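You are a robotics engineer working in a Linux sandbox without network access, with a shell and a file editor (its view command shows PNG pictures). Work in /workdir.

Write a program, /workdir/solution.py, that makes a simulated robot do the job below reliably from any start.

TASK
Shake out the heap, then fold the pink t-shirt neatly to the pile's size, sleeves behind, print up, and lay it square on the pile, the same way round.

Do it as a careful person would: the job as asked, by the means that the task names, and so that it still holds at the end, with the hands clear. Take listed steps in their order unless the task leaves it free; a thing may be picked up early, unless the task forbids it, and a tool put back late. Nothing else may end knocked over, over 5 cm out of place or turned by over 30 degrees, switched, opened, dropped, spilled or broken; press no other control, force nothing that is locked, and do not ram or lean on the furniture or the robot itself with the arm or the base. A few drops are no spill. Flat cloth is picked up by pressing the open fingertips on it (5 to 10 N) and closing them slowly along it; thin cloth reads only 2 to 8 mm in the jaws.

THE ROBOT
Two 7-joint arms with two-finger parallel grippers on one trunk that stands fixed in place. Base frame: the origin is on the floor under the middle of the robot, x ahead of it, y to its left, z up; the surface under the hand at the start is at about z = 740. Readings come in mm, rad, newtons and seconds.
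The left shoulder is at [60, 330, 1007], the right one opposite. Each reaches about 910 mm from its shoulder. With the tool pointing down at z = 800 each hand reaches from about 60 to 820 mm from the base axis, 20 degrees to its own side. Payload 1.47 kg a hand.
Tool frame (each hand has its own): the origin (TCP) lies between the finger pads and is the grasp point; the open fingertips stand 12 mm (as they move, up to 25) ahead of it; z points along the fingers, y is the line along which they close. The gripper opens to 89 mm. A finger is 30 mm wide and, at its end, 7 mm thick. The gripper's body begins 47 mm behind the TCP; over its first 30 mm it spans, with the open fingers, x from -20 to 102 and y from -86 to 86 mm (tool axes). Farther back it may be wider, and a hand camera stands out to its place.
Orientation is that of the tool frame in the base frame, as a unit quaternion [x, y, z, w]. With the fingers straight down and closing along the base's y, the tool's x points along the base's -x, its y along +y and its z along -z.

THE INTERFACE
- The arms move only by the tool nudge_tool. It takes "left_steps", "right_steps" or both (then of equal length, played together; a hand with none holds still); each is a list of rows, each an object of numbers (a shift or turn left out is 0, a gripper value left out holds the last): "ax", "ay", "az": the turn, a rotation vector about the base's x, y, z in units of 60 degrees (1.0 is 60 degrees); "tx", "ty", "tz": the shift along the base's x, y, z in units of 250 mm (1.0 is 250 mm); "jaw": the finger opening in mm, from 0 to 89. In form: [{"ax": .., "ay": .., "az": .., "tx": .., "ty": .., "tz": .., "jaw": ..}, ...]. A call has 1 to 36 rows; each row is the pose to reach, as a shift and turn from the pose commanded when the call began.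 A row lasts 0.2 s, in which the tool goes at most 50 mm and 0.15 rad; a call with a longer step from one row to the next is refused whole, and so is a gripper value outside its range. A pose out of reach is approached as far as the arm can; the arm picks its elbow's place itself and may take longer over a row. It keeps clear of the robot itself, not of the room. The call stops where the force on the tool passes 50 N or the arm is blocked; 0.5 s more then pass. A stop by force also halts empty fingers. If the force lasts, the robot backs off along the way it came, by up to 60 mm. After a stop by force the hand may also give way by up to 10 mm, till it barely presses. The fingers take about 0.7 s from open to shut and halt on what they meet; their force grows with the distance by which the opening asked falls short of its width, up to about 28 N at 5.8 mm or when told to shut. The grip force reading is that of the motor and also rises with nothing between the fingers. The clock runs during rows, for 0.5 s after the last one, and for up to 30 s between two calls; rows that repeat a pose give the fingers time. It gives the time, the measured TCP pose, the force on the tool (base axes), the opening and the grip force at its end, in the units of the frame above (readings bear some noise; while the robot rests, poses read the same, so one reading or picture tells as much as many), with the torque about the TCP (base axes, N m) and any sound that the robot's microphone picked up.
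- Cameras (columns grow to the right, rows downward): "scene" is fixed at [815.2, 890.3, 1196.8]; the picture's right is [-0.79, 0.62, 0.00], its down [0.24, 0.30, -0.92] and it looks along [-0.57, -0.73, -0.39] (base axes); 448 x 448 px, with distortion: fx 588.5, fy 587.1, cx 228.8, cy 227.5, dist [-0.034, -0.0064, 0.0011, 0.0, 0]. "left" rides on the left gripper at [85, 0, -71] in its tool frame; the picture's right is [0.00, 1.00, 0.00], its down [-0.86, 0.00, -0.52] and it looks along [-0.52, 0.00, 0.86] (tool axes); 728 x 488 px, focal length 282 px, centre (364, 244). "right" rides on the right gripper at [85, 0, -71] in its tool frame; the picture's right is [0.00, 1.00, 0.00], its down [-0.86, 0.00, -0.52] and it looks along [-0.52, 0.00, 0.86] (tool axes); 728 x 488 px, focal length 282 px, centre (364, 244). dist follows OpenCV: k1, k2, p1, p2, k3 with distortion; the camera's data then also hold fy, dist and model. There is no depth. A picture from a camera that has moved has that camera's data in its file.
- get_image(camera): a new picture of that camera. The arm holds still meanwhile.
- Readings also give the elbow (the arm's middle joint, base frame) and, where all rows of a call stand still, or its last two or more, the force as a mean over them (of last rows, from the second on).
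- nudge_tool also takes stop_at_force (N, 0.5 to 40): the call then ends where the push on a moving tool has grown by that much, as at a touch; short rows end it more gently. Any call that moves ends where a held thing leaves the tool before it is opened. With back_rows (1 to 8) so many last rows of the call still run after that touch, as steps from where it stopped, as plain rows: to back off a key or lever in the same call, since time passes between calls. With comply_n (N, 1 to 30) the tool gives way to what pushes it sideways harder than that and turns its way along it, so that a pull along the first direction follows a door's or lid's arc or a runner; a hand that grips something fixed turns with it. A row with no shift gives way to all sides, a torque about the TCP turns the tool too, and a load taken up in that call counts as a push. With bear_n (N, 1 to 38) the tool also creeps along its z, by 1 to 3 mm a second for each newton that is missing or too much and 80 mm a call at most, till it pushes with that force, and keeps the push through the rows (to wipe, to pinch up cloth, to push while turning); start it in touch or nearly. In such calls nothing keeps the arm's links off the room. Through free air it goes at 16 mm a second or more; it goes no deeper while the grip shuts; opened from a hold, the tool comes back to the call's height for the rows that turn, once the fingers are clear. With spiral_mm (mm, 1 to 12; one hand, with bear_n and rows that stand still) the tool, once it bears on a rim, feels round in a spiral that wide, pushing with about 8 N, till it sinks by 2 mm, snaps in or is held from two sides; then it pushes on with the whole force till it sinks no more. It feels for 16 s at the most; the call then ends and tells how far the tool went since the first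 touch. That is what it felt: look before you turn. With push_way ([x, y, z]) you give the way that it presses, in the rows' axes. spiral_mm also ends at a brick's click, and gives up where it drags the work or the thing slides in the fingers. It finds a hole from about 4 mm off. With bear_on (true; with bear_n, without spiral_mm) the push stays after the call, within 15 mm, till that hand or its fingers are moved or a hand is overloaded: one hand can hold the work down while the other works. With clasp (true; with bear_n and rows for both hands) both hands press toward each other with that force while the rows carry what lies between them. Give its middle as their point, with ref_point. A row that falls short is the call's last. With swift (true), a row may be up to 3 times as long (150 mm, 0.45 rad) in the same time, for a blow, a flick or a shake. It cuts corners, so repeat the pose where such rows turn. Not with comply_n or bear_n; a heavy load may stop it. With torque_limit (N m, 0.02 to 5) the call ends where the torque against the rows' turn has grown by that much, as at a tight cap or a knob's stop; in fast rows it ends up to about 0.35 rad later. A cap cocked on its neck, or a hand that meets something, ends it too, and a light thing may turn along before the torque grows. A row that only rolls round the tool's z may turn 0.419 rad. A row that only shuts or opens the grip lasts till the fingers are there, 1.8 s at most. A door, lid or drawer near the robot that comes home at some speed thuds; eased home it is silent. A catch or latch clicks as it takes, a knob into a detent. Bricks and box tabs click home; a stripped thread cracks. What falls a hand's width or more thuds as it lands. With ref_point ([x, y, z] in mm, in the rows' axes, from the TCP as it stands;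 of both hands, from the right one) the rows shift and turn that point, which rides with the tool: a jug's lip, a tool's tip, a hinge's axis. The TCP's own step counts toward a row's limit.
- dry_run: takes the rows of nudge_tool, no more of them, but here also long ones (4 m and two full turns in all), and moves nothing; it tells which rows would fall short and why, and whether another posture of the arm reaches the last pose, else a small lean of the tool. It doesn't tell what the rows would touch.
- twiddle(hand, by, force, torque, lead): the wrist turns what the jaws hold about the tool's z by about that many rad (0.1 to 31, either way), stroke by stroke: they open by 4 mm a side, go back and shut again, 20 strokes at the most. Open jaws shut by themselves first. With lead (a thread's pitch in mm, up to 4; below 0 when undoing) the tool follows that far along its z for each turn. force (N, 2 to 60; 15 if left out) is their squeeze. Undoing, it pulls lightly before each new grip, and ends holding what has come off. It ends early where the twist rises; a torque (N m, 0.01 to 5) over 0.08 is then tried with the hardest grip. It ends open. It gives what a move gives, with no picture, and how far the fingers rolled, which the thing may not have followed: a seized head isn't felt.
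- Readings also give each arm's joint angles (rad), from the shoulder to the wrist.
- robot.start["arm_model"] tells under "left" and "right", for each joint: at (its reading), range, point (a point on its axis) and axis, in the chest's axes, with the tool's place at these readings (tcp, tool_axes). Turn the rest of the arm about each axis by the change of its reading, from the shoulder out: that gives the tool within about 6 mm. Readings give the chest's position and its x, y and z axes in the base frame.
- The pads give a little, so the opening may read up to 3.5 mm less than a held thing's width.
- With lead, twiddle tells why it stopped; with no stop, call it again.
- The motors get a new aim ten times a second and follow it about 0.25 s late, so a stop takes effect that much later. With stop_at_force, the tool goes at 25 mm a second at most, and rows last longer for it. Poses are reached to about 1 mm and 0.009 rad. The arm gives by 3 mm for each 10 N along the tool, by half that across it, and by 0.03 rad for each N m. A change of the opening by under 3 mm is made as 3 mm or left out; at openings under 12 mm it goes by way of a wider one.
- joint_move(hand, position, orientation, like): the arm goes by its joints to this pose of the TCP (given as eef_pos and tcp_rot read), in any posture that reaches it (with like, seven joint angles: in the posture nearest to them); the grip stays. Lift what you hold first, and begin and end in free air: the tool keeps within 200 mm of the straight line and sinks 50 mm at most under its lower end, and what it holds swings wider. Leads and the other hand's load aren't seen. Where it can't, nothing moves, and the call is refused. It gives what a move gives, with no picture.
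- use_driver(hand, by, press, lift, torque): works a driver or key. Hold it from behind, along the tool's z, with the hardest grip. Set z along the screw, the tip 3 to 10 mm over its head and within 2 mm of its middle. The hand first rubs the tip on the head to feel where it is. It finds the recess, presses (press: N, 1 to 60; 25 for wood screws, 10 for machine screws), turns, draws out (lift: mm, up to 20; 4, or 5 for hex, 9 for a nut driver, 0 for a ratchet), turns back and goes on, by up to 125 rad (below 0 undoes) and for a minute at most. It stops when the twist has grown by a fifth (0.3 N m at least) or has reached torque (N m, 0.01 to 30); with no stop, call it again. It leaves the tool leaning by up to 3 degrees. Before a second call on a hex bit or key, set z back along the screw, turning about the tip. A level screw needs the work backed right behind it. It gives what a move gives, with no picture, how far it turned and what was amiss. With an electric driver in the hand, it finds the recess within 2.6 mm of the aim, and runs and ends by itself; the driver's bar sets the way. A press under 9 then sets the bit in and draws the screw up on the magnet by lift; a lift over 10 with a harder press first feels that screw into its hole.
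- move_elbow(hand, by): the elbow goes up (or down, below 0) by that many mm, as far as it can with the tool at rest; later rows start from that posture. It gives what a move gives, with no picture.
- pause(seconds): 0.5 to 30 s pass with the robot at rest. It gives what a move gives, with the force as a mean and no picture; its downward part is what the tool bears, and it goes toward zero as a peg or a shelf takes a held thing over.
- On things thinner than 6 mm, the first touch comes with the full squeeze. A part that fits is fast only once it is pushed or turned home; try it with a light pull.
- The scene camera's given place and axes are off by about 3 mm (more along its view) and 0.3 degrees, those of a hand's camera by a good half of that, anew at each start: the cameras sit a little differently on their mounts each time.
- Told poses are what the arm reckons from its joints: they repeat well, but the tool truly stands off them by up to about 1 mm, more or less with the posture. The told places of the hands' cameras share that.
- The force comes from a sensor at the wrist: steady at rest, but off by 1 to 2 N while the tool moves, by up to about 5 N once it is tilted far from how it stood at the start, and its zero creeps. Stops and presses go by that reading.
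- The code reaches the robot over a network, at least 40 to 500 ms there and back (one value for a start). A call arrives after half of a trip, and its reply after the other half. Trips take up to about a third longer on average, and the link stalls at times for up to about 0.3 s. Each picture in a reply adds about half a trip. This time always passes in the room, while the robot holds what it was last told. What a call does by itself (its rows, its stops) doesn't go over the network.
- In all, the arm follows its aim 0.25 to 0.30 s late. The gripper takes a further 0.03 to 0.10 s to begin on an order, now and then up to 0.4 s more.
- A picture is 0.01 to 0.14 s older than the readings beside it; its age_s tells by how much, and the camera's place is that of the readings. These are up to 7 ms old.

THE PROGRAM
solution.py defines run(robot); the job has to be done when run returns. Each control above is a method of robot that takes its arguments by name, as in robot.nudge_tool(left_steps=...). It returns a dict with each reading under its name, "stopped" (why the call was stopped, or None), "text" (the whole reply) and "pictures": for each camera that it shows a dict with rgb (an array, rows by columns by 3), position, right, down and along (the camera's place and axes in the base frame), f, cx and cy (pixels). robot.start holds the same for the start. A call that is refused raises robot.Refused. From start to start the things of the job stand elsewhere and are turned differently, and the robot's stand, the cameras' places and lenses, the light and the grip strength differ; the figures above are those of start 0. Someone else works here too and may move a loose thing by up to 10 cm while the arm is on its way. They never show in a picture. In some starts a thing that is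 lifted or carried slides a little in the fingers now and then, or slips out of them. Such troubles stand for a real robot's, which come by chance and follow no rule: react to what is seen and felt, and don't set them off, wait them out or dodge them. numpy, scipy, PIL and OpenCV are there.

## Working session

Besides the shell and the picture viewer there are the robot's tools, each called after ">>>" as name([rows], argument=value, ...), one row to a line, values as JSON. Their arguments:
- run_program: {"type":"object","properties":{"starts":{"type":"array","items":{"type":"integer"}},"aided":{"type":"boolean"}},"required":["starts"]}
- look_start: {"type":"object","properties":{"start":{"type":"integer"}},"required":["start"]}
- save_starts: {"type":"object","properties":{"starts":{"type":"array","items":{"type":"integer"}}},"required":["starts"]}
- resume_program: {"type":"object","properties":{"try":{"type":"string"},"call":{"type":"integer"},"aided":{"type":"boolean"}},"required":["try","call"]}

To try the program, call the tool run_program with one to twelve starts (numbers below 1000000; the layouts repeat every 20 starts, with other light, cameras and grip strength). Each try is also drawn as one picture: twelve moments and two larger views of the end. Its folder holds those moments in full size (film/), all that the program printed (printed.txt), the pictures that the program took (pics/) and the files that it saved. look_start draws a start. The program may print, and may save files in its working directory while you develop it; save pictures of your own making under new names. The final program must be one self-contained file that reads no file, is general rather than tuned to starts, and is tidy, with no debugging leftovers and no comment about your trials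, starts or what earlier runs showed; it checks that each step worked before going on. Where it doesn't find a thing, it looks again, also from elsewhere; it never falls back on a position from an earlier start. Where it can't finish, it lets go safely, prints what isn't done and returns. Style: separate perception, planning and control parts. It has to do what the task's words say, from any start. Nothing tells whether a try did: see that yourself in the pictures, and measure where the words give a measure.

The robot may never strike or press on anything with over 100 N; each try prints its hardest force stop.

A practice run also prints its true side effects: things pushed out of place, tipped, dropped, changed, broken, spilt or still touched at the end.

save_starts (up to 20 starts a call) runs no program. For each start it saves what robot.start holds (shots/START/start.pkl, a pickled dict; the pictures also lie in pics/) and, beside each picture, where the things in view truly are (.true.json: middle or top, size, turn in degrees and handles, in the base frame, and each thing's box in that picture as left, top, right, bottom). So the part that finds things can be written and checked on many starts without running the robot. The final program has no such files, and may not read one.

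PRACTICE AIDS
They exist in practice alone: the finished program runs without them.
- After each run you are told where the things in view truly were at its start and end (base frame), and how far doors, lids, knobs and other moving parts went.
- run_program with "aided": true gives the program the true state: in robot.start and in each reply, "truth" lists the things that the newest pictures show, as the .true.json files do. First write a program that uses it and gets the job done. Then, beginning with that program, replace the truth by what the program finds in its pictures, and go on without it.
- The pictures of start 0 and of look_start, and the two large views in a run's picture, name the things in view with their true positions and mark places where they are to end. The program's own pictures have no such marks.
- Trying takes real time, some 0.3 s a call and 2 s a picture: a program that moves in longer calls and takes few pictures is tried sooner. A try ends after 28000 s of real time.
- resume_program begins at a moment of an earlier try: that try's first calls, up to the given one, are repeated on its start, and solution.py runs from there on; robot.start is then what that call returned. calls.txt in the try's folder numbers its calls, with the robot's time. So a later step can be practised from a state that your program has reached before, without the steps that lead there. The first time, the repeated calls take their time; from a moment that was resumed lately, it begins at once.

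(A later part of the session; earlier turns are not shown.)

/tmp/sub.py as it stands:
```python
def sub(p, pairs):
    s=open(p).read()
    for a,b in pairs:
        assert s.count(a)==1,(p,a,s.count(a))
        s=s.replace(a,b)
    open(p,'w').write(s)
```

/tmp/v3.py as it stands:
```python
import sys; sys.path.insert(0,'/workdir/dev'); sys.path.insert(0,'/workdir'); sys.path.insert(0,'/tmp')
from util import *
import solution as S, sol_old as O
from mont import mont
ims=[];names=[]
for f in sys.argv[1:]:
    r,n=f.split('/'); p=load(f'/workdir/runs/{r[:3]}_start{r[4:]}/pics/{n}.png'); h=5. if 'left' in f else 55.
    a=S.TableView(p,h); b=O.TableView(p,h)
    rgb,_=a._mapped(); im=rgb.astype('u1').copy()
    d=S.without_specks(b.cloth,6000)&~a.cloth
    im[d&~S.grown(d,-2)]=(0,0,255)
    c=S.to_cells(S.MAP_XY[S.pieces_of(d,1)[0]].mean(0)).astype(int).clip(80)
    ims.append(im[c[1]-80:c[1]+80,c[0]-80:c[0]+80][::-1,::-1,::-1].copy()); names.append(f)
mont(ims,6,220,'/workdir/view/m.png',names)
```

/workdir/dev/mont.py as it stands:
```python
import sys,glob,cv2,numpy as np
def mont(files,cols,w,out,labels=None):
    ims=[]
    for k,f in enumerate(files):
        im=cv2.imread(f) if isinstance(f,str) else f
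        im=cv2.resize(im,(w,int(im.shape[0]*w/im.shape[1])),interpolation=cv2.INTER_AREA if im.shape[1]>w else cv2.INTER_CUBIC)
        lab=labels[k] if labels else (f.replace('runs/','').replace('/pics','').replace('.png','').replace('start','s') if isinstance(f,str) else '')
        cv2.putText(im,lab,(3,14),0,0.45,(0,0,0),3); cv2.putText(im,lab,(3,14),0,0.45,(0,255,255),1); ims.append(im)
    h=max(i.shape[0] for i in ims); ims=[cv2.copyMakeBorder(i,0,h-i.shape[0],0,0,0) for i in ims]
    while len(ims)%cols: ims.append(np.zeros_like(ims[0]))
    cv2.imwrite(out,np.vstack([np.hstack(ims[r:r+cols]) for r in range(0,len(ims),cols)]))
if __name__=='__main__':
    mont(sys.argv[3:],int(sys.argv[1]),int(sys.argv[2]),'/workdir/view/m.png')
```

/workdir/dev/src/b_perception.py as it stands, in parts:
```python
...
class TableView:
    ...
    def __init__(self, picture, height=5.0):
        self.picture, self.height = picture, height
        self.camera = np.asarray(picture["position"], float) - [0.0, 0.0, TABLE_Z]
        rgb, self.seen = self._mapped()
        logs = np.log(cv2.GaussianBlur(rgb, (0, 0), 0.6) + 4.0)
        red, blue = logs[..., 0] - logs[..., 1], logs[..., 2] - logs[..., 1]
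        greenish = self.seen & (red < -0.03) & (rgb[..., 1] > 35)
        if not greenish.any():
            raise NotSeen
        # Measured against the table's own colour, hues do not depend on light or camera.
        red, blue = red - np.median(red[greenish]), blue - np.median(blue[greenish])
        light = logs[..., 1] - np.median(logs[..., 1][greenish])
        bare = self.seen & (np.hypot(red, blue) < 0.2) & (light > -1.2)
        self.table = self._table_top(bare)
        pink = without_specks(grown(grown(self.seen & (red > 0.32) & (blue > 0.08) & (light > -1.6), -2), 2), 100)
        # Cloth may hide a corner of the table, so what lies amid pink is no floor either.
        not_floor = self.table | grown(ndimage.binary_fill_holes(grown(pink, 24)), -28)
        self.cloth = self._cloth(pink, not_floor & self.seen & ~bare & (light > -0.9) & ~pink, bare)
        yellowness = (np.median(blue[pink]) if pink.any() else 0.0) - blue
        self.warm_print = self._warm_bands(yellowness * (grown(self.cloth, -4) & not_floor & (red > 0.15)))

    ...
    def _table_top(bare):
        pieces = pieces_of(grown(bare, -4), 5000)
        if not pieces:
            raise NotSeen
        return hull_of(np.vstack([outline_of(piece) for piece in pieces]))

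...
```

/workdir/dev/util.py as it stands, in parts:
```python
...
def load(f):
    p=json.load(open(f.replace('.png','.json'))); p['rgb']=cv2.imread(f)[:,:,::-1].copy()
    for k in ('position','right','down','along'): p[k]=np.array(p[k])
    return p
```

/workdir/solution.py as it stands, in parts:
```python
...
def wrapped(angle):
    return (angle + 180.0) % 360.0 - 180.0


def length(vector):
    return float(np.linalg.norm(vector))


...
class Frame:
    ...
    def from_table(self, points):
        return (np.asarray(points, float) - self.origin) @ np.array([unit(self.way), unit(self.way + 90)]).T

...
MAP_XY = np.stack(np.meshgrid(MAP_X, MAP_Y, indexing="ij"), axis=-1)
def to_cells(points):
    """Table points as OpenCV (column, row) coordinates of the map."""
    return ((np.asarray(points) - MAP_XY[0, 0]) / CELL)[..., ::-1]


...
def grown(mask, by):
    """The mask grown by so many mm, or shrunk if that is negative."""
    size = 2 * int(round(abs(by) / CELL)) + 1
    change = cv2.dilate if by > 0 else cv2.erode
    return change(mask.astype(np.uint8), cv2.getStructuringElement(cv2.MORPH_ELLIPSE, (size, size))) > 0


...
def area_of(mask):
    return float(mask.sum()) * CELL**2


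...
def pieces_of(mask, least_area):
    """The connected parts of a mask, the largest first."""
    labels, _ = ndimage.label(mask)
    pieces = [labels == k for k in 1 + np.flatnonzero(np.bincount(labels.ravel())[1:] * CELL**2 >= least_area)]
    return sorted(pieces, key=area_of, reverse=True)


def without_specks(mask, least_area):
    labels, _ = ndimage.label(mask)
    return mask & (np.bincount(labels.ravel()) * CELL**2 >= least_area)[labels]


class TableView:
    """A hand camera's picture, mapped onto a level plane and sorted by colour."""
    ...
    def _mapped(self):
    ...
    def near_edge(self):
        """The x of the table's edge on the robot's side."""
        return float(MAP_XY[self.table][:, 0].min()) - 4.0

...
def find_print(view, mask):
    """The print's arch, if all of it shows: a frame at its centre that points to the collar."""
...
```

```bash
cd /workdir; cmp /tmp/sol_old.py solution.py && echo old_is_v031; ls runs/031_start310/pics | head -20; cat dev/sub.py; cat dev/build.sh; ls dev/src; cat dev/util.py; ls shots | tr '\n' ' '
```

```text
old_is_v031
000_left.json
000_left.png
000_right.json
000_right.png
000_scene.json
000_scene.png
004_left.json
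004_left.png
005_right.json
005_right.png
007_left.json
007_left.png
008_right.json
008_right.png
022_left.json
022_left.png
023_right.json
023_right.png
040_left.json
040_left.png
def sub(p, pairs):
    s=open(p).read()
    for a,b in pairs:
        assert s.count(a)==1,(p,a,s.count(a))
        s=s.replace(a,b)
    open(p,'w').write(s)
#!/bin/bash
cd /workdir/dev/src
if [ "$1" = final ]; then cat a_*.py b_*.py c_*.py d_*.py e_*.py > ../../solution.py
else cat a_*.py b_*.py c_*.py d_*.py e_*.py $1 z_debug.py > ../../solution.py; fi
a_head.py
b_perception.py
c_planning.py
d_control.py
e_job.py
x0.py
x1.py
x2.py
x3.py
x4.py
x5.py
xx.py
z_debug.py
import numpy as np, cv2, pickle, json
def project(p,P):
    d=np.asarray(P,float)-np.asarray(p['position'])
    z=d@np.asarray(p['along']); x=d@np.asarray(p['right'])/z; y=d@np.asarray(p['down'])/z
    if p.get('dist') is not None:
        k1,k2,p1,p2,k3=p['dist']; r2=x*x+y*y; s=1+k1*r2+k2*r2*r2+k3*r2**3
        x,y=x*s+2*p1*x*y+p2*(r2+2*x*x), y*s+p1*(r2+2*y*y)+2*p2*x*y
    return p['cx']+p['f']*x, p['cy']+p.get('fy',p['f'])*y, z
def topdown(p,z=740,x0=100,x1=1000,y0=-250,y1=1150,res=1.0):
    xs=np.arange(x1,x0,-res); ys=np.arange(y1,y0,-res)
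    X,Y=np.meshgrid(xs,ys,indexing='ij')
    u,v,d=project(p,np.stack([X,Y,np.full_like(X,z)],-1))
    u[d<=0]=-1
    return cv2.remap(np.ascontiguousarray(p['rgb']),u.astype('f4'),v.astype('f4'),cv2.INTER_LINEAR)
def grid(im,x0=100,x1=1000,y0=-250,y1=1150,res=1.0,step=100):
    im=im.copy()
    for x in range(int(np.ceil(x0/step))*step,x1+1,step):
        r=int((x1-x)/res); cv2.line(im,(0,r),(im.shape[1],r),(255,255,255),1); cv2.putText(im,str(x),(2,r-2),0,0.45,(255,255,0),1)
    for y in range(int(np.ceil(y0/step))*step,y1+1,step):
        c=int((y1-y)/res); cv2.line(im,(c,0),(c,im.shape[0]),(255,255,255),1); cv2.putText(im,str(y),(c+2,12),0,0.45,(255,255,0),1)
    return im
def load(f):
    p=json.load(open(f.replace('.png','.json'))); p['rgb']=cv2.imread(f)[:,:,::-1].copy()
    for k in ('position','right','down','along'): p[k]=np.array(p[k])
    return p
0 1 10 1000 1001 1002 1003 1004 1005 1006 1007 1008 1009 1010 1011 1012 1013 1014 1015 1016 1017 1018 1019 1020 1021 1022 1023 1024 1025 1026 1027 1028 1029 1030 1031 1032 1033 1034 1035 1036 1037 1038 1039 1040 1041 1042 1043 1044 1045 1046 1047 1048 1049 1050 1051 1052 1053 1054 1055 1056 1057 1058 1059 11 12 13 14 15 16 17 18 19 2 3 4 5 6 7 8 9 
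```

```bash
cd /workdir; cat > /tmp/v5.py <<'EOF'
import sys,glob; sys.path.insert(0,'/workdir/dev'); sys.path.insert(0,'/workdir'); sys.path.insert(0,'/tmp')
from util import *
import solution as S
from mont import mont
ims=[];names=[]
fs=sorted(glob.glob('/workdir/runs/031_start310/pics/*right.png'))[1:5]
for f in fs:
    p=load(f); a=S.TableView(p,55.)
    rgb,_=a._mapped(); im=rgb.astype('u1').copy(); im2=im.copy()
    im2[a.cloth&~S.grown(a.cloth,-2)]=(0,0,255); im2[a.warm_print]=(255,255,0)
    for i in (im,im2):
        ims.append(i[0:260,0:260][::-1,::-1,::-1].copy()); names.append(f[-13:])
mont(ims,4,380,'/workdir/view/m.png',names)
EOF
python3 /tmp/v5.py
```

```text
(no output)
```

View /workdir/view/m.png

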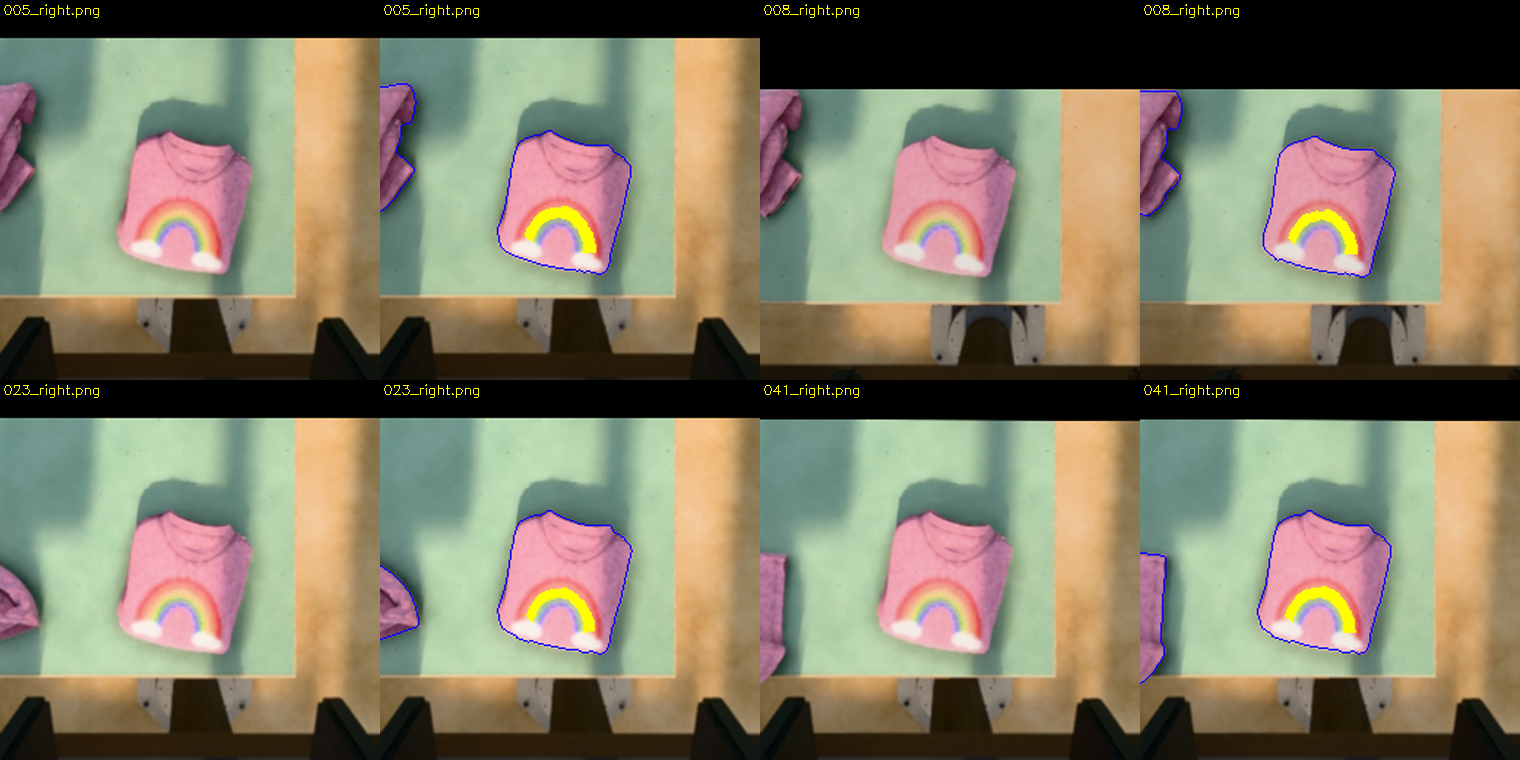

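```bash
cd /workdir; cat > /tmp/v5.py <<'EOF'
import sys,glob; sys.path.insert(0,'/workdir/dev'); sys.path.insert(0,'/workdir'); sys.path.insert(0,'/tmp')
from util import *
import solution as S
from mont import mont
ims=[];names=[]
fs=sorted(glob.glob('/workdir/runs/031_start310/pics/*left.png'))[1:]
print(len(fs))
for f in fs[:6]+fs[-3:]:
    p=load(f); a=S.TableView(p,5.)
    rgb,_=a._mapped(); im=rgb.astype('u1').copy(); im2=im.copy()
    im2[a.cloth&~S.grown(a.cloth,-2)]=(0,0,255); im2[a.warm_print]=(255,255,0)
    for i in (im2,):
        ims.append(i[::-1,::-1,::-1].copy()); names.append(f[-13:])
mont(ims,3,560,'/workdir/view/m.png',names)
EOF
python3 /tmp/v5.py
```

```text
36
```

View /workdir/view/m.png

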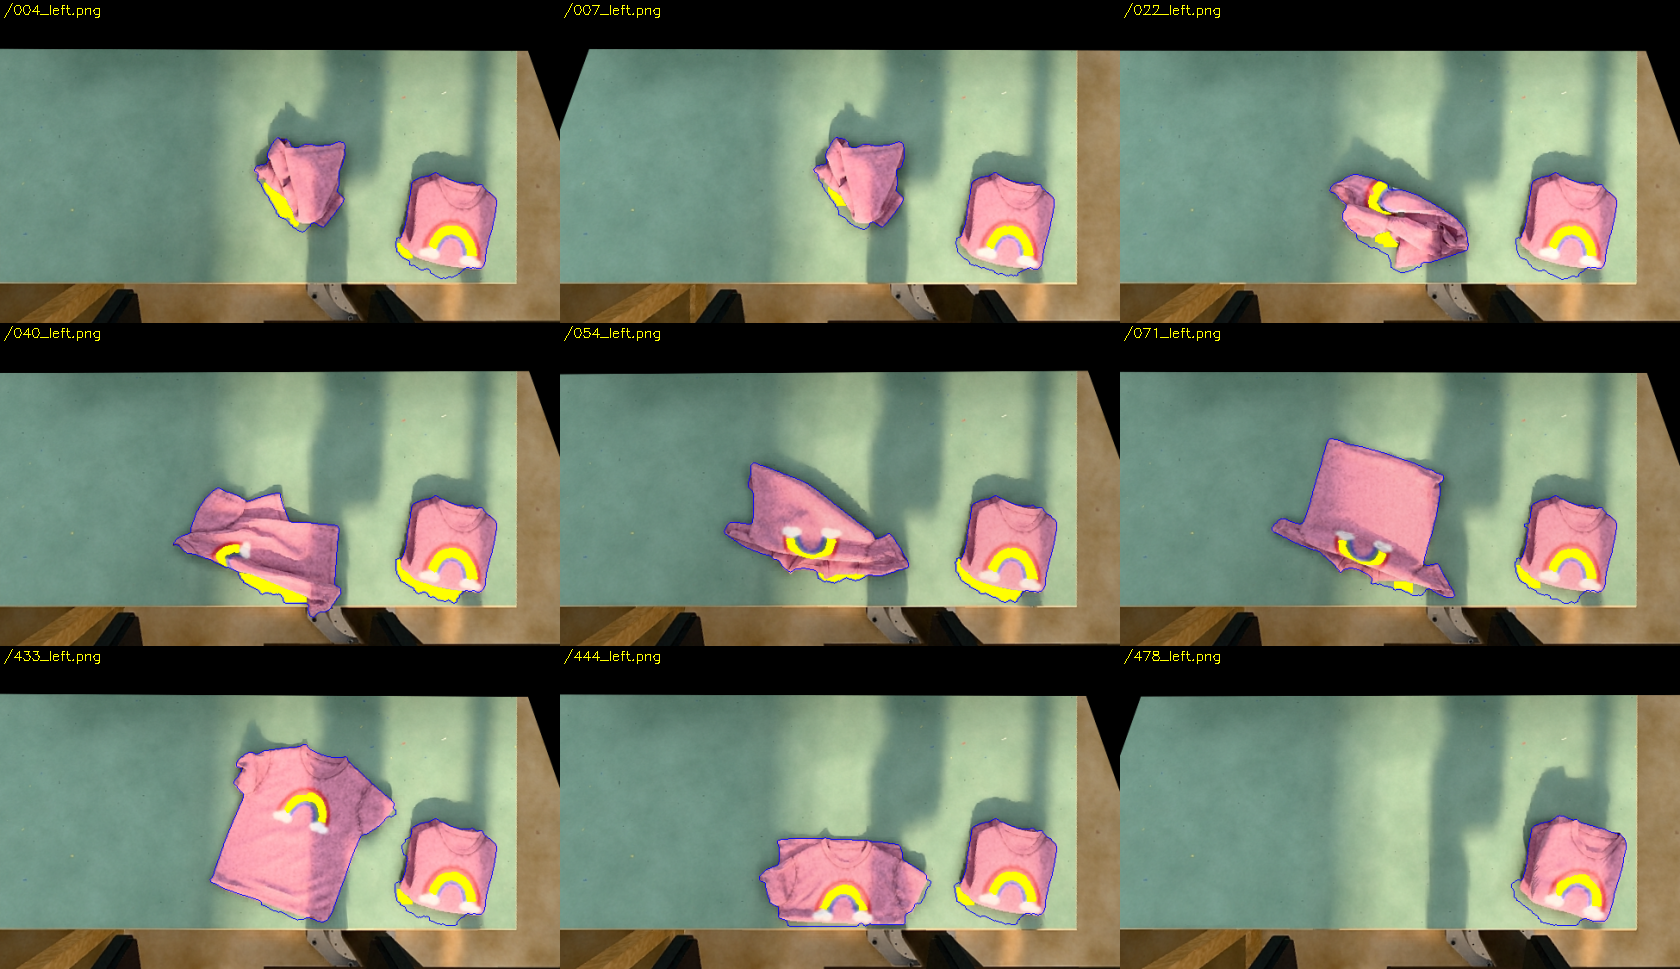

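```bash
cd /workdir; python3 - <<'EOF'
import sys; sys.path.insert(0,'dev')
from sub import sub
sub('dev/src/b_perception.py',[("""        bare = self.seen & (np.hypot(red, blue) < 0.2) & (light > -1.2)
""","""        # Sunlight only warms a colour, so the table's hue may stray farther that way than toward pink.
        bare = self.seen & (np.hypot(red + blue, 0.6 * (red - blue)) < 0.28) & (light > -1.2)
""")])
EOF
dev/build.sh final; python3 /tmp/v5.py; time python3 /tmp/reg4.py
```

```text
36
023_start23/pics/131_right.png LOST 50892.0 908.0 1488.0
023_start33/pics/131_left.png LOST 33936.0 1600.0 1692.0
030_start214/pics/038_left.png LOST 35472.0 1304.0 2432.0
030_start214/pics/069_left.png LOST 36084.0 1916.0 2536.0
030_start214/pics/186_left.png LOST 35740.0 1436.0 2304.0
030_start220/pics/407_right.png LOST 55460.0 1784.0 1824.0
031_start309/pics/066_left.png area 464.0 528.0
031_start310/pics/004_left.png new 42416.0 3208.0 3860.0
031_start310/pics/004_left.png area 0.0 2512.0
031_start310/pics/007_left.png area 0.0 792.0
031_start310/pics/040_left.png new 42820.0 3504.0 7004.0
031_start310/pics/054_left.png new 61220.0 2092.0 3052.0
031_start310/pics/054_left.png new 42820.0 3408.0 6868.0
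031_start310/pics/071_left.png new 88892.0 1676.0 2512.0
031_start310/pics/071_left.png new 43256.0 3140.0 4384.0
031_start310/pics/087_left.png area 0.0 1296.0
031_start310/pics/087_left.png new 42908.0 3208.0 3836.0
031_start310/pics/117_left.png new 43360.0 3140.0 3904.0
031_start310/pics/132_left.png area 0.0 1844.0
031_start310/pics/132_left.png new 43256.0 3232.0 4244.0
031_start310/pics/147_left.png area 0.0 2132.0
031_start310/pics/147_left.png new 43032.0 3336.0 4800.0
031_start310/pics/161_left.png new 44564.0 3128.0 4296.0
031_start310/pics/176_left.png area 0.0 1604.0
031_start310/pics/176_left.png new 43296.0 3196.0 4244.0
031_start310/pics/188_left.png area 0.0 2344.0
031_start310/pics/188_left.png new 42528.0 3256.0 4408.0
031_start310/pics/202_left.png area 0.0 2016.0
031_start310/pics/202_left.png new 43524.0 3396.0 7280.0
031_start310/pics/215_left.png area 0.0 600.0
031_start310/pics/215_left.png new 42424.0 3212.0 3988.0
031_start310/pics/229_left.png area 0.0 1444.0
031_start310/pics/229_left.png new 43476.0 3180.0 4128.0
031_start310/pics/243_left.png new 42488.0 3204.0 4216.0
031_start310/pics/257_left.png new 44888.0 3120.0 4060.0
031_start310/pics/268_left.png new 43508.0 3164.0 4120.0
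031_start310/pics/304_left.png new 49316.0 2796.0 6668.0
031_start310/pics/307_left.png new 50528.0 2744.0 6992.0
031_start310/pics/310_left.png new 48896.0 2804.0 4976.0
031_start310/pics/313_left.png new 48720.0 2776.0 6468.0
031_start310/pics/316_left.png new 46488.0 2564.0 4972.0
031_start310/pics/342_left.png new 41680.0 3020.0 3628.0
031_start310/pics/353_left.png new 42084.0 3080.0 3772.0
031_start310/pics/377_left.png area 0.0 1392.0
031_start310/pics/377_left.png new 41688.0 3300.0 5296.0
031_start310/pics/392_left.png area 0.0 1424.0
031_start310/pics/392_left.png new 41988.0 3160.0 4300.0
031_start310/pics/405_left.png new 42772.0 3148.0 4040.0
031_start310/pics/419_left.png new 42184.0 3108.0 3944.0
031_start310/pics/433_left.png new 43752.0 3024.0 3784.0
031_start310/pics/444_left.png new 42832.0 3116.0 3996.0
1759 [ 0.01 -0.01 -0.03] [0.23 0.37 1.37] [ 6.9 15.6 55.2]
715 gain [(72.0, 0.0, '031_start309/pics/194_left.png'), (88.0, 2088.0, '030_start214/pics/186_left.png'), (304.0, 5092.0, '031_start310/pics/316_left.png'), (476.0, 0.0, '023_start22/pics/120_left.png'), (1008.0, 0.0, '031_start309/pics/111_left.png')]
loss [(0.0, 844.0, '023_start24/pics/116_left.png'), (4.0, 976.0, '030_start214/pics/222_left.png'), (0.0, 1160.0, '031_start309/pics/157_left.png'), (0.0, 1496.0, '024_start103/pics/196_left.png'), (0.0, 1500.0, '030_start216/pics/132_left.png'), (24.0, 1840.0, '030_start214/pics/069_left.png'), (88.0, 2088.0, '030_start214/pics/186_left.png'), (0.0, 2228.0, '030_start214/pics/038_left.png')] 44
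real	2m45.732s
user	2m39.793s
sys	0m12.126s
```

View /workdir/view/m.png

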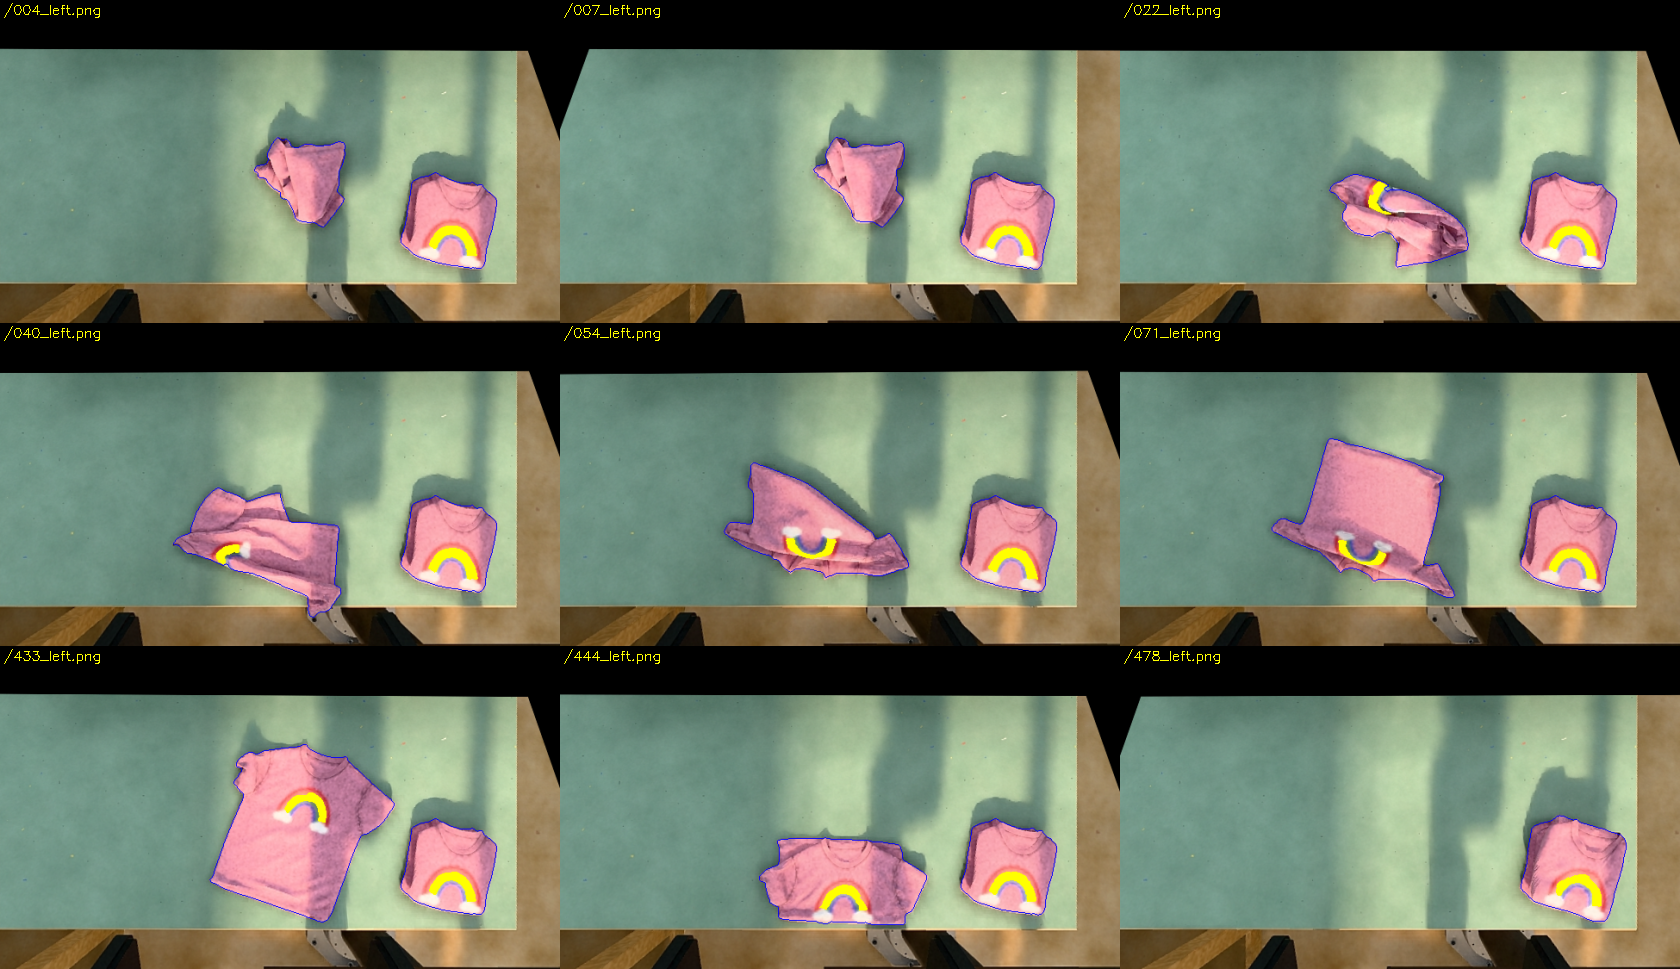

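```bash
cd /workdir; python3 /tmp/v3.py 023_23/131_right 023_33/131_left 030_214/038_left 030_214/069_left 030_214/186_left 030_220/407_right 030_216/132_left 024_103/196_left 031_309/157_left 030_214/222_left 023_24/116_left 031_310/316_left
```

```text
(no output)
```

View /workdir/view/m.png

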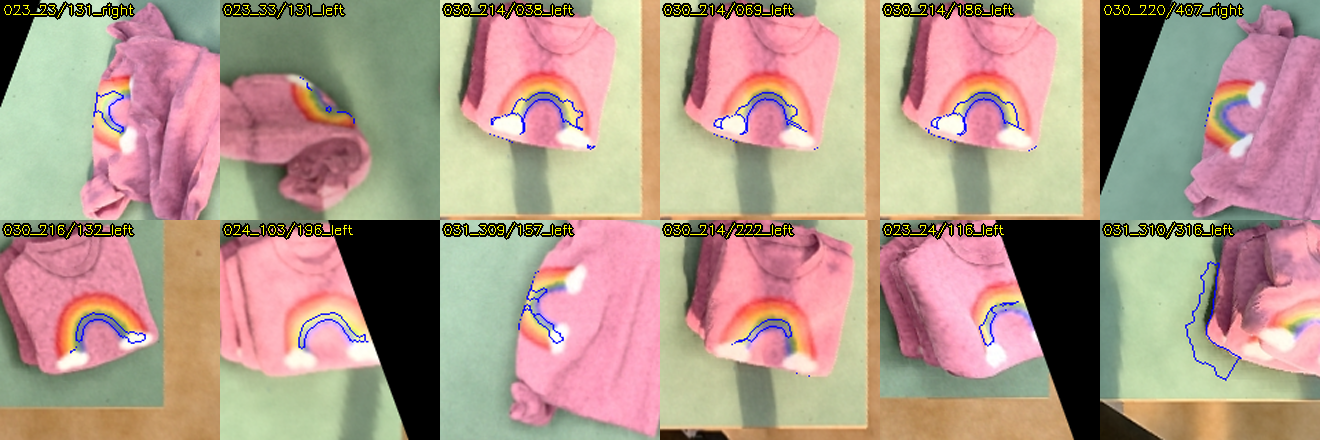

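```bash
cd /workdir; python3 - <<'EOF'
import sys; sys.path.insert(0,'dev')
from sub import sub
sub('dev/src/b_perception.py',[("""        # Sunlight only warms a colour, so the table's hue may stray farther that way than toward pink.
        bare = self.seen & (np.hypot(red + blue, 0.6 * (red - blue)) < 0.28) & (light > -1.2)
        self.table = self._table_top(bare)
""",""),
("""        # Cloth may hide a corner of the table, so what lies amid pink is no floor either.
        not_floor = self.table | grown(ndimage.binary_fill_holes(grown(pink, 24)), -28)
""","""        amid_pink = grown(ndimage.binary_fill_holes(grown(pink, 24)), -28)
        # Sun and shade make the table warmer or cooler; amid pink, such hues are more likely the print's.
        warmth = np.where(amid_pink, 1.0, 0.6) * (red - blue)
        bare = self.seen & (np.hypot(red + blue, warmth) < 0.283) & (light > -1.2)
        self.table = self._table_top(bare)
        # Cloth may hide a corner of the table, so what lies amid pink is no floor either.
        not_floor = self.table | amid_pink
""")])
EOF
dev/build.sh final; diff solution.py /tmp/sol_old.py; python3 /tmp/v5.py; time python3 /tmp/reg4.py | grep -v "310.* new"
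```

```text
147,151c147
<         pink = without_specks(grown(grown(self.seen & (red > 0.32) & (blue > 0.08) & (light > -1.6), -2), 2), 100)
<         amid_pink = grown(ndimage.binary_fill_holes(grown(pink, 24)), -28)
<         # Sun and shade make the table warmer or cooler; amid pink, such hues are more likely the print's.
<         warmth = np.where(amid_pink, 1.0, 0.6) * (red - blue)
<         bare = self.seen & (np.hypot(red + blue, warmth) < 0.283) & (light > -1.2)
---
>         bare = self.seen & (np.hypot(red, blue) < 0.2) & (light > -1.2)
152a149
>         pink = without_specks(grown(grown(self.seen & (red > 0.32) & (blue > 0.08) & (light > -1.6), -2), 2), 100)
154c151
<         not_floor = self.table | amid_pink
---
>         not_floor = self.table | grown(ndimage.binary_fill_holes(grown(pink, 24)), -28)
36
023_start23/pics/131_right.png LOST 50892.0 1060.0 1488.0
023_start24/pics/116_left.png new 39652.0 1528.0 1560.0
023_start33/pics/131_left.png LOST 33936.0 1624.0 1692.0
030_start215/pics/444_left.png LOST 57364.0 1556.0 1728.0
030_start220/pics/407_right.png LOST 55460.0 1784.0 1824.0
031_start309/pics/066_left.png area 484.0 528.0
031_start310/pics/004_left.png area 0.0 2512.0
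031_start310/pics/007_left.png area 0.0 792.0
031_start310/pics/087_left.png area 0.0 1296.0
031_start310/pics/132_left.png area 0.0 1844.0
031_start310/pics/147_left.png area 0.0 2132.0
031_start310/pics/176_left.png area 0.0 1604.0
031_start310/pics/188_left.png area 0.0 2344.0
031_start310/pics/202_left.png area 0.0 2016.0
031_start310/pics/215_left.png area 0.0 600.0
031_start310/pics/229_left.png area 0.0 1444.0
031_start310/pics/377_left.png area 0.0 1392.0
031_start310/pics/392_left.png area 0.0 1424.0
1761 [ 0.   -0.01 -0.03] [0.22 0.37 1.36] [ 6.9 15.6 55.2]
715 gain [(44.0, 152.0, '023_start33/pics/173_left.png'), (72.0, 0.0, '031_start309/pics/194_left.png'), (80.0, 0.0, '031_start309/pics/184_left.png'), (200.0, 5092.0, '031_start310/pics/316_left.png'), (472.0, 0.0, '023_start22/pics/120_left.png')]
loss [(0.0, 204.0, '024_start103/pics/040_left.png'), (0.0, 252.0, '023_start22/pics/134_left.png'), (0.0, 260.0, '030_start216/pics/036_left.png'), (0.0, 268.0, '030_start216/pics/067_left.png'), (0.0, 300.0, '030_start223/pics/530_left.png'), (0.0, 384.0, '030_start215/pics/444_left.png'), (0.0, 600.0, '024_start103/pics/196_left.png'), (0.0, 1336.0, '031_start309/pics/157_left.png')] 38
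real	2m16.788s
user	2m18.531s
sys	0m2.901s
```

View /workdir/view/m.png

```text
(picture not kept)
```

```bash
cd /workdir; cat dev/light.py | head -40; cat > /tmp/reg5.py <<'EOF'
import sys,glob; sys.path.insert(0,'/workdir/dev'); sys.path.insert(0,'/workdir'); sys.path.insert(0,'/tmp')
from util import *
import solution as S, sol_old as O
for f in sorted(glob.glob('/workdir/shots/*/pics/*t.png')):
    p=load(f); h=5. if 'left' in f else 40.
    try: b=O.TableView(p,h)
    except O.NotSeen: b=None
    try: a=S.TableView(p,h)
    except S.NotSeen: a=None
    if a is None or b is None:
        if (a is None)!=(b is None): print(f,a,b)
        continue
    m=S.without_specks(a.cloth,6000); n=S.without_specks(b.cloth,6000)
    g,l=S.area_of(m&~n),S.area_of(n&~m)
    if g>150 or l>150 or abs(a.near_edge()-b.near_edge())>2: print(f[15:],g,l,a.near_edge(),b.near_edge())
for f in sorted(glob.glob('/workdir/runs/03[01]_*/pics/*left.png')+glob.glob('/workdir/runs/02[34]_*/pics/00[1-9]*left.png')):
    if '/000_' in f: continue
    p=load(f); a=S.TableView(p); b=O.TableView(p)
    if abs(a.near_edge()-b.near_edge())>2: print('edge',f[14:],a.near_edge(),b.near_edge())
    for m in S.pieces_of(b.cloth,15000):
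        fa,fb=S.find_print(a,m),O.find_print(b,m)
        if fa and fb and (abs(S.wrapped(fa.way-fb.way))>1.5 or S.length(fa.origin-fb.origin)>2): print(f[14:],fb.from_table(fa.origin).round(1),round(fa.way,1),round(fb.way,1))
EOF
time python3 /tmp/reg5.py; python3 /tmp/v3.py 030_215/444_left 023_23/131_right 023_33/131_left 030_220/407_right 031_309/157_left 024_103/196_left
```

```text
"""light.py: the pile's print and the heap over all saved starts"""
import sys,glob,json; sys.path.insert(0,'/workdir/dev'); sys.path.insert(0,'/workdir')
from util import *
import solution as S
rows=[]
for d in sorted(glob.glob('/workdir/shots/*'),key=lambda d:int(d.split('/')[-1])):
    s=int(d.split('/')[-1]); T=json.load(open(d+'/pics/000_right.true.json'))['things']
    P=[t for t in T if 'folded' in t['name']]
    if not P: print(s,'no pile in view'); continue
    P=max(P,key=lambda t:t['centre'][2]); TF=S.Frame(np.array(P['centre'][:2]),P['yaw']+90)
    p=load(d+'/pics/000_right.png'); v=S.TableView(p,41.)
    rgb,_=v._mapped(); logs=np.log(cv2.GaussianBlur(rgb,(0,0),0.6)+4); blue=logs[...,2]-logs[...,1]; red=logs[...,0]-logs[...,1]
    loc=TF.from_table(S.MAP_XY); top=(np.abs(loc)<[88,78]).all(-1)&v.seen; plain=top&(loc[...,0]>10)
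    b0=np.median(blue[plain]); ys=np.sort(b0-blue[top])[::-1]
    pk=S.printed_packets(v); f=min((f for _,f in pk),key=lambda f:S.length(f.origin-TF.origin),default=None)
    vl=S.TableView(load(d+'/pics/000_left.png')); heap=S.area_of(vl.cloth&S.within(210,[525,382]))
    rows.append((s,round(float(ys[100]),2),round(float((b0-blue[plain]).max()),2),int(S.area_of(v.warm_print&top)),int(v.seen[(np.abs(loc)<[95,85]).all(-1)].mean()*100),None if f is None else (*TF.from_table(f.origin).round().astype(int).tolist(),round(f.way-TF.way,1)),int(heap/1000),np.median(rgb[plain],0).astype(int).tolist()))
rows.sort(key=lambda r:r[1])
for r in rows[:14]+rows[-3:]: print(*r)
print('none',[r for r in rows if r[5] is None]); A=np.array([r[5] for r in rows if r[5]]); print(len(rows),A.mean(0).round(1),A.std(0).round(1),A.min(0),A.max(0)); print('heap',sorted(r[6] for r in rows)); print('noise',max(r[2] for r in rows))
10/pics/000_left.png 0.0 1408.0 292.0 292.0
1000/pics/000_left.png 0.0 892.0 292.0 292.0
1022/pics/000_left.png 0.0 2924.0 288.0 290.0
1043/pics/000_right.png 0.0 900.0 328.0 328.0
1047/pics/000_left.png 0.0 1432.0 286.0 288.0
1050/pics/000_left.png 0.0 220.0 286.0 286.0
1055/pics/000_left.png 0.0 300.0 282.0 286.0
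1058/pics/000_left.png 0.0 508.0 288.0 288.0
14/pics/000_left.png 0.0 2180.0 288.0 290.0
edge 023_start23/pics/004_left.png 286.0 290.0
edge 023_start35/pics/004_left.png 288.0 294.0
edge 030_start212/pics/004_left.png 288.0 292.0
edge 030_start212/pics/018_left.png 286.0 290.0
edge 030_start212/pics/039_left.png 288.0 292.0
edge 030_start212/pics/092_left.png 286.0 290.0
edge 030_start212/pics/149_left.png 288.0 292.0
edge 030_start212/pics/187_left.png 288.0 292.0
edge 030_start214/pics/052_left.png 290.0 294.0
edge 030_start216/pics/115_left.png 292.0 296.0
edge 030_start219/pics/004_left.png 292.0 296.0
edge 030_start219/pics/072_left.png 290.0 294.0
edge 030_start219/pics/122_left.png 288.0 294.0
edge 030_start219/pics/125_left.png 290.0 294.0
edge 030_start219/pics/128_left.png 290.0 294.0
edge 030_start219/pics/191_left.png 292.0 296.0
edge 030_start219/pics/202_left.png 288.0 294.0
edge 030_start219/pics/370_left.png 290.0 294.0
edge 030_start223/pics/283_left.png 288.0 292.0
edge 030_start223/pics/325_left.png 288.0 292.0
edge 030_start223/pics/375_left.png 286.0 292.0
030_start223/pics/383_left.png [1.1 0.2] 18.6 16.3
edge 030_start223/pics/473_left.png 288.0 292.0
edge 030_start223/pics/516_left.png 288.0 292.0
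edge 030_start223/pics/519_left.png 288.0 292.0
edge 030_start223/pics/523_left.png 288.0 292.0
edge 030_start223/pics/530_left.png 286.0 290.0
edge 030_start223/pics/690_left.png 288.0 292.0
edge 031_start301/pics/021_left.png 290.0 294.0
edge 031_start301/pics/074_left.png 288.0 292.0
edge 031_start302/pics/004_left.png 288.0 292.0
edge 031_start302/pics/018_left.png 288.0 292.0
edge 031_start304/pics/004_left.png 284.0 288.0
edge 031_start304/pics/053_left.png 286.0 290.0
edge 031_start304/pics/108_left.png 286.0 290.0
edge 031_start307/pics/004_left.png 292.0 296.0
edge 031_start307/pics/140_left.png 292.0 296.0
edge 031_start308/pics/017_left.png 288.0 292.0
edge 031_start308/pics/036_left.png 288.0 294.0
edge 031_start310/pics/161_left.png 290.0 294.0
edge 031_start310/pics/188_left.png 290.0 294.0
edge 031_start310/pics/215_left.png 290.0 294.0
edge 031_start310/pics/304_left.png 290.0 294.0
edge 031_start310/pics/342_left.png 290.0 294.0
031_start310/pics/353_left.png [  6.9 -15.6] -7.7 47.5
edge 031_start311/pics/004_left.png 294.0 298.0
edge 031_start311/pics/038_left.png 294.0 298.0
edge 031_start313/pics/055_left.png 286.0 290.0
edge 031_start313/pics/072_left.png 284.0 288.0
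edge 031_start313/pics/086_left.png 286.0 290.0
real	0m59.932s
user	0m57.394s
sys	0m4.229s
```

View /workdir/view/m.png

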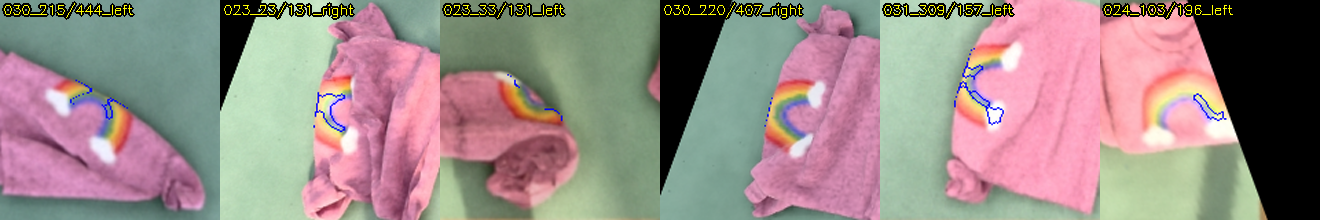

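```bash
cd /workdir; cat > /tmp/v6.py <<'EOF'
import sys; sys.path.insert(0,'/workdir/dev'); sys.path.insert(0,'/workdir'); sys.path.insert(0,'/tmp')
from util import *
import solution as S, sol_old as O
from mont import mont
ims=[];names=[]
for f in sys.argv[1:]:
    r,n=f.split('/'); p=load(f'/workdir/shots/{r}/pics/000_{n}.png'); h=5. if 'left' in f else 40.
    a=S.TableView(p,h); b=O.TableView(p,h)
    rgb,_=a._mapped(); im=rgb.astype('u1').copy()
    d=S.without_specks(b.cloth,6000)&~a.cloth
    im[d&~S.grown(d,-2)]=(0,0,255)
    im[a.cloth&~S.grown(a.cloth,-2)]=(255,255,0)
    c=S.to_cells(S.MAP_XY[S.pieces_of(d,1)[0]].mean(0)).astype(int).clip(80)
    ims.append(im[c[1]-80:c[1]+80,c[0]-80:c[0]+80][::-1,::-1,::-1].copy()); names.append(f)
mont(ims,4,320,'/workdir/view/m.png',names)
EOF
python3 /tmp/v6.py 10/left 1000/left 1022/left 1043/right 1047/left 14/left 1058/left 1055/left; python3 dev/light.py | tail -4
```

```text
none []
80 [-55.2  -4.    0.5] [2.1 1.3 1.5] [-60.   -8.   -2.6] [-48.   -1.   11.6]
heap [23, 24, 27, 28, 29, 29, 29, 29, 29, 29, 29, 29, 29, 29, 29, 30, 30, 30, 30, 30, 30, 30, 30, 30, 30, 30, 30, 30, 30, 30, 30, 30, 30, 30, 30, 30, 30, 30, 31, 31, 31, 31, 31, 31, 31, 31, 31, 31, 31, 31, 31, 31, 31, 31, 31, 31, 31, 31, 31, 31, 31, 31, 31, 31, 31, 31, 32, 32, 32, 32, 32, 32, 32, 32, 32, 32, 32, 32, 32, 33]
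noise 0.38
```

View /workdir/view/m.png

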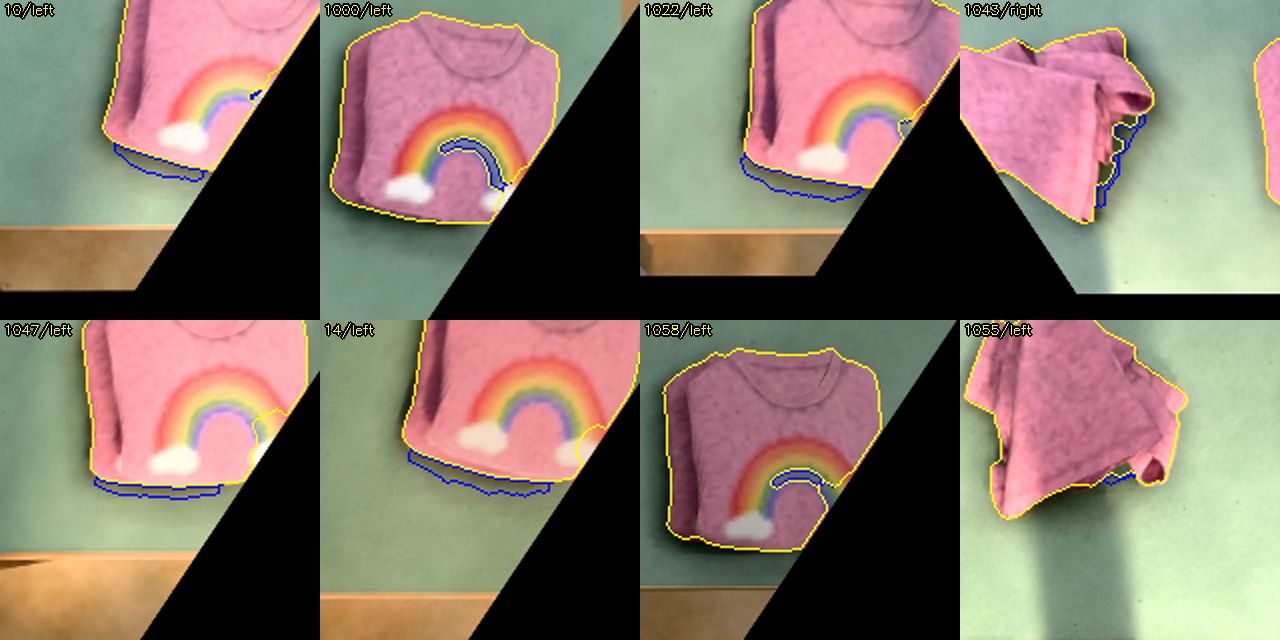

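```bash
cd /workdir; mkdir -p dev/old/v032; cp solution.py dev/old/v032/; cp -r dev/src dev/old/v032/; python3 -m pyflakes solution.py 2>&1 | head; awk 'length>120' solution.py | wc -l; sed -n 132,160p solution.py
```

```text
python3.13: No module named pyflakes
0
class TableView:
    """A hand camera's picture, mapped onto a level plane and sorted by colour."""

    def __init__(self, picture, height=5.0):
        self.picture, self.height = picture, height
        self.camera = np.asarray(picture["position"], float) - [0.0, 0.0, TABLE_Z]
        rgb, self.seen = self._mapped()
        logs = np.log(cv2.GaussianBlur(rgb, (0, 0), 0.6) + 4.0)
        red, blue = logs[..., 0] - logs[..., 1], logs[..., 2] - logs[..., 1]
        greenish = self.seen & (red < -0.03) & (rgb[..., 1] > 35)
        if not greenish.any():
            raise NotSeen
        # Measured against the table's own colour, hues do not depend on light or camera.
        red, blue = red - np.median(red[greenish]), blue - np.median(blue[greenish])
        light = logs[..., 1] - np.median(logs[..., 1][greenish])
        pink = without_specks(grown(grown(self.seen & (red > 0.32) & (blue > 0.08) & (light > -1.6), -2), 2), 100)
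        amid_pink = grown(ndimage.binary_fill_holes(grown(pink, 24)), -28)
        # Sun and shade make the table warmer or cooler; amid pink, such hues are more likely the print's.
        warmth = np.where(amid_pink, 1.0, 0.6) * (red - blue)
        bare = self.seen & (np.hypot(red + blue, warmth) < 0.283) & (light > -1.2)
        self.table = self._table_top(bare)
        # Cloth may hide a corner of the table, so what lies amid pink is no floor either.
        not_floor = self.table | amid_pink
        self.cloth = self._cloth(pink, not_floor & self.seen & ~bare & (light > -0.9) & ~pink, bare)
        yellowness = (np.median(blue[pink]) if pink.any() else 0.0) - blue
        self.warm_print = self._warm_bands(yellowness * (grown(self.cloth, -4) & not_floor & (red > 0.15)))

    def _mapped(self):
        picture = self.picture
```

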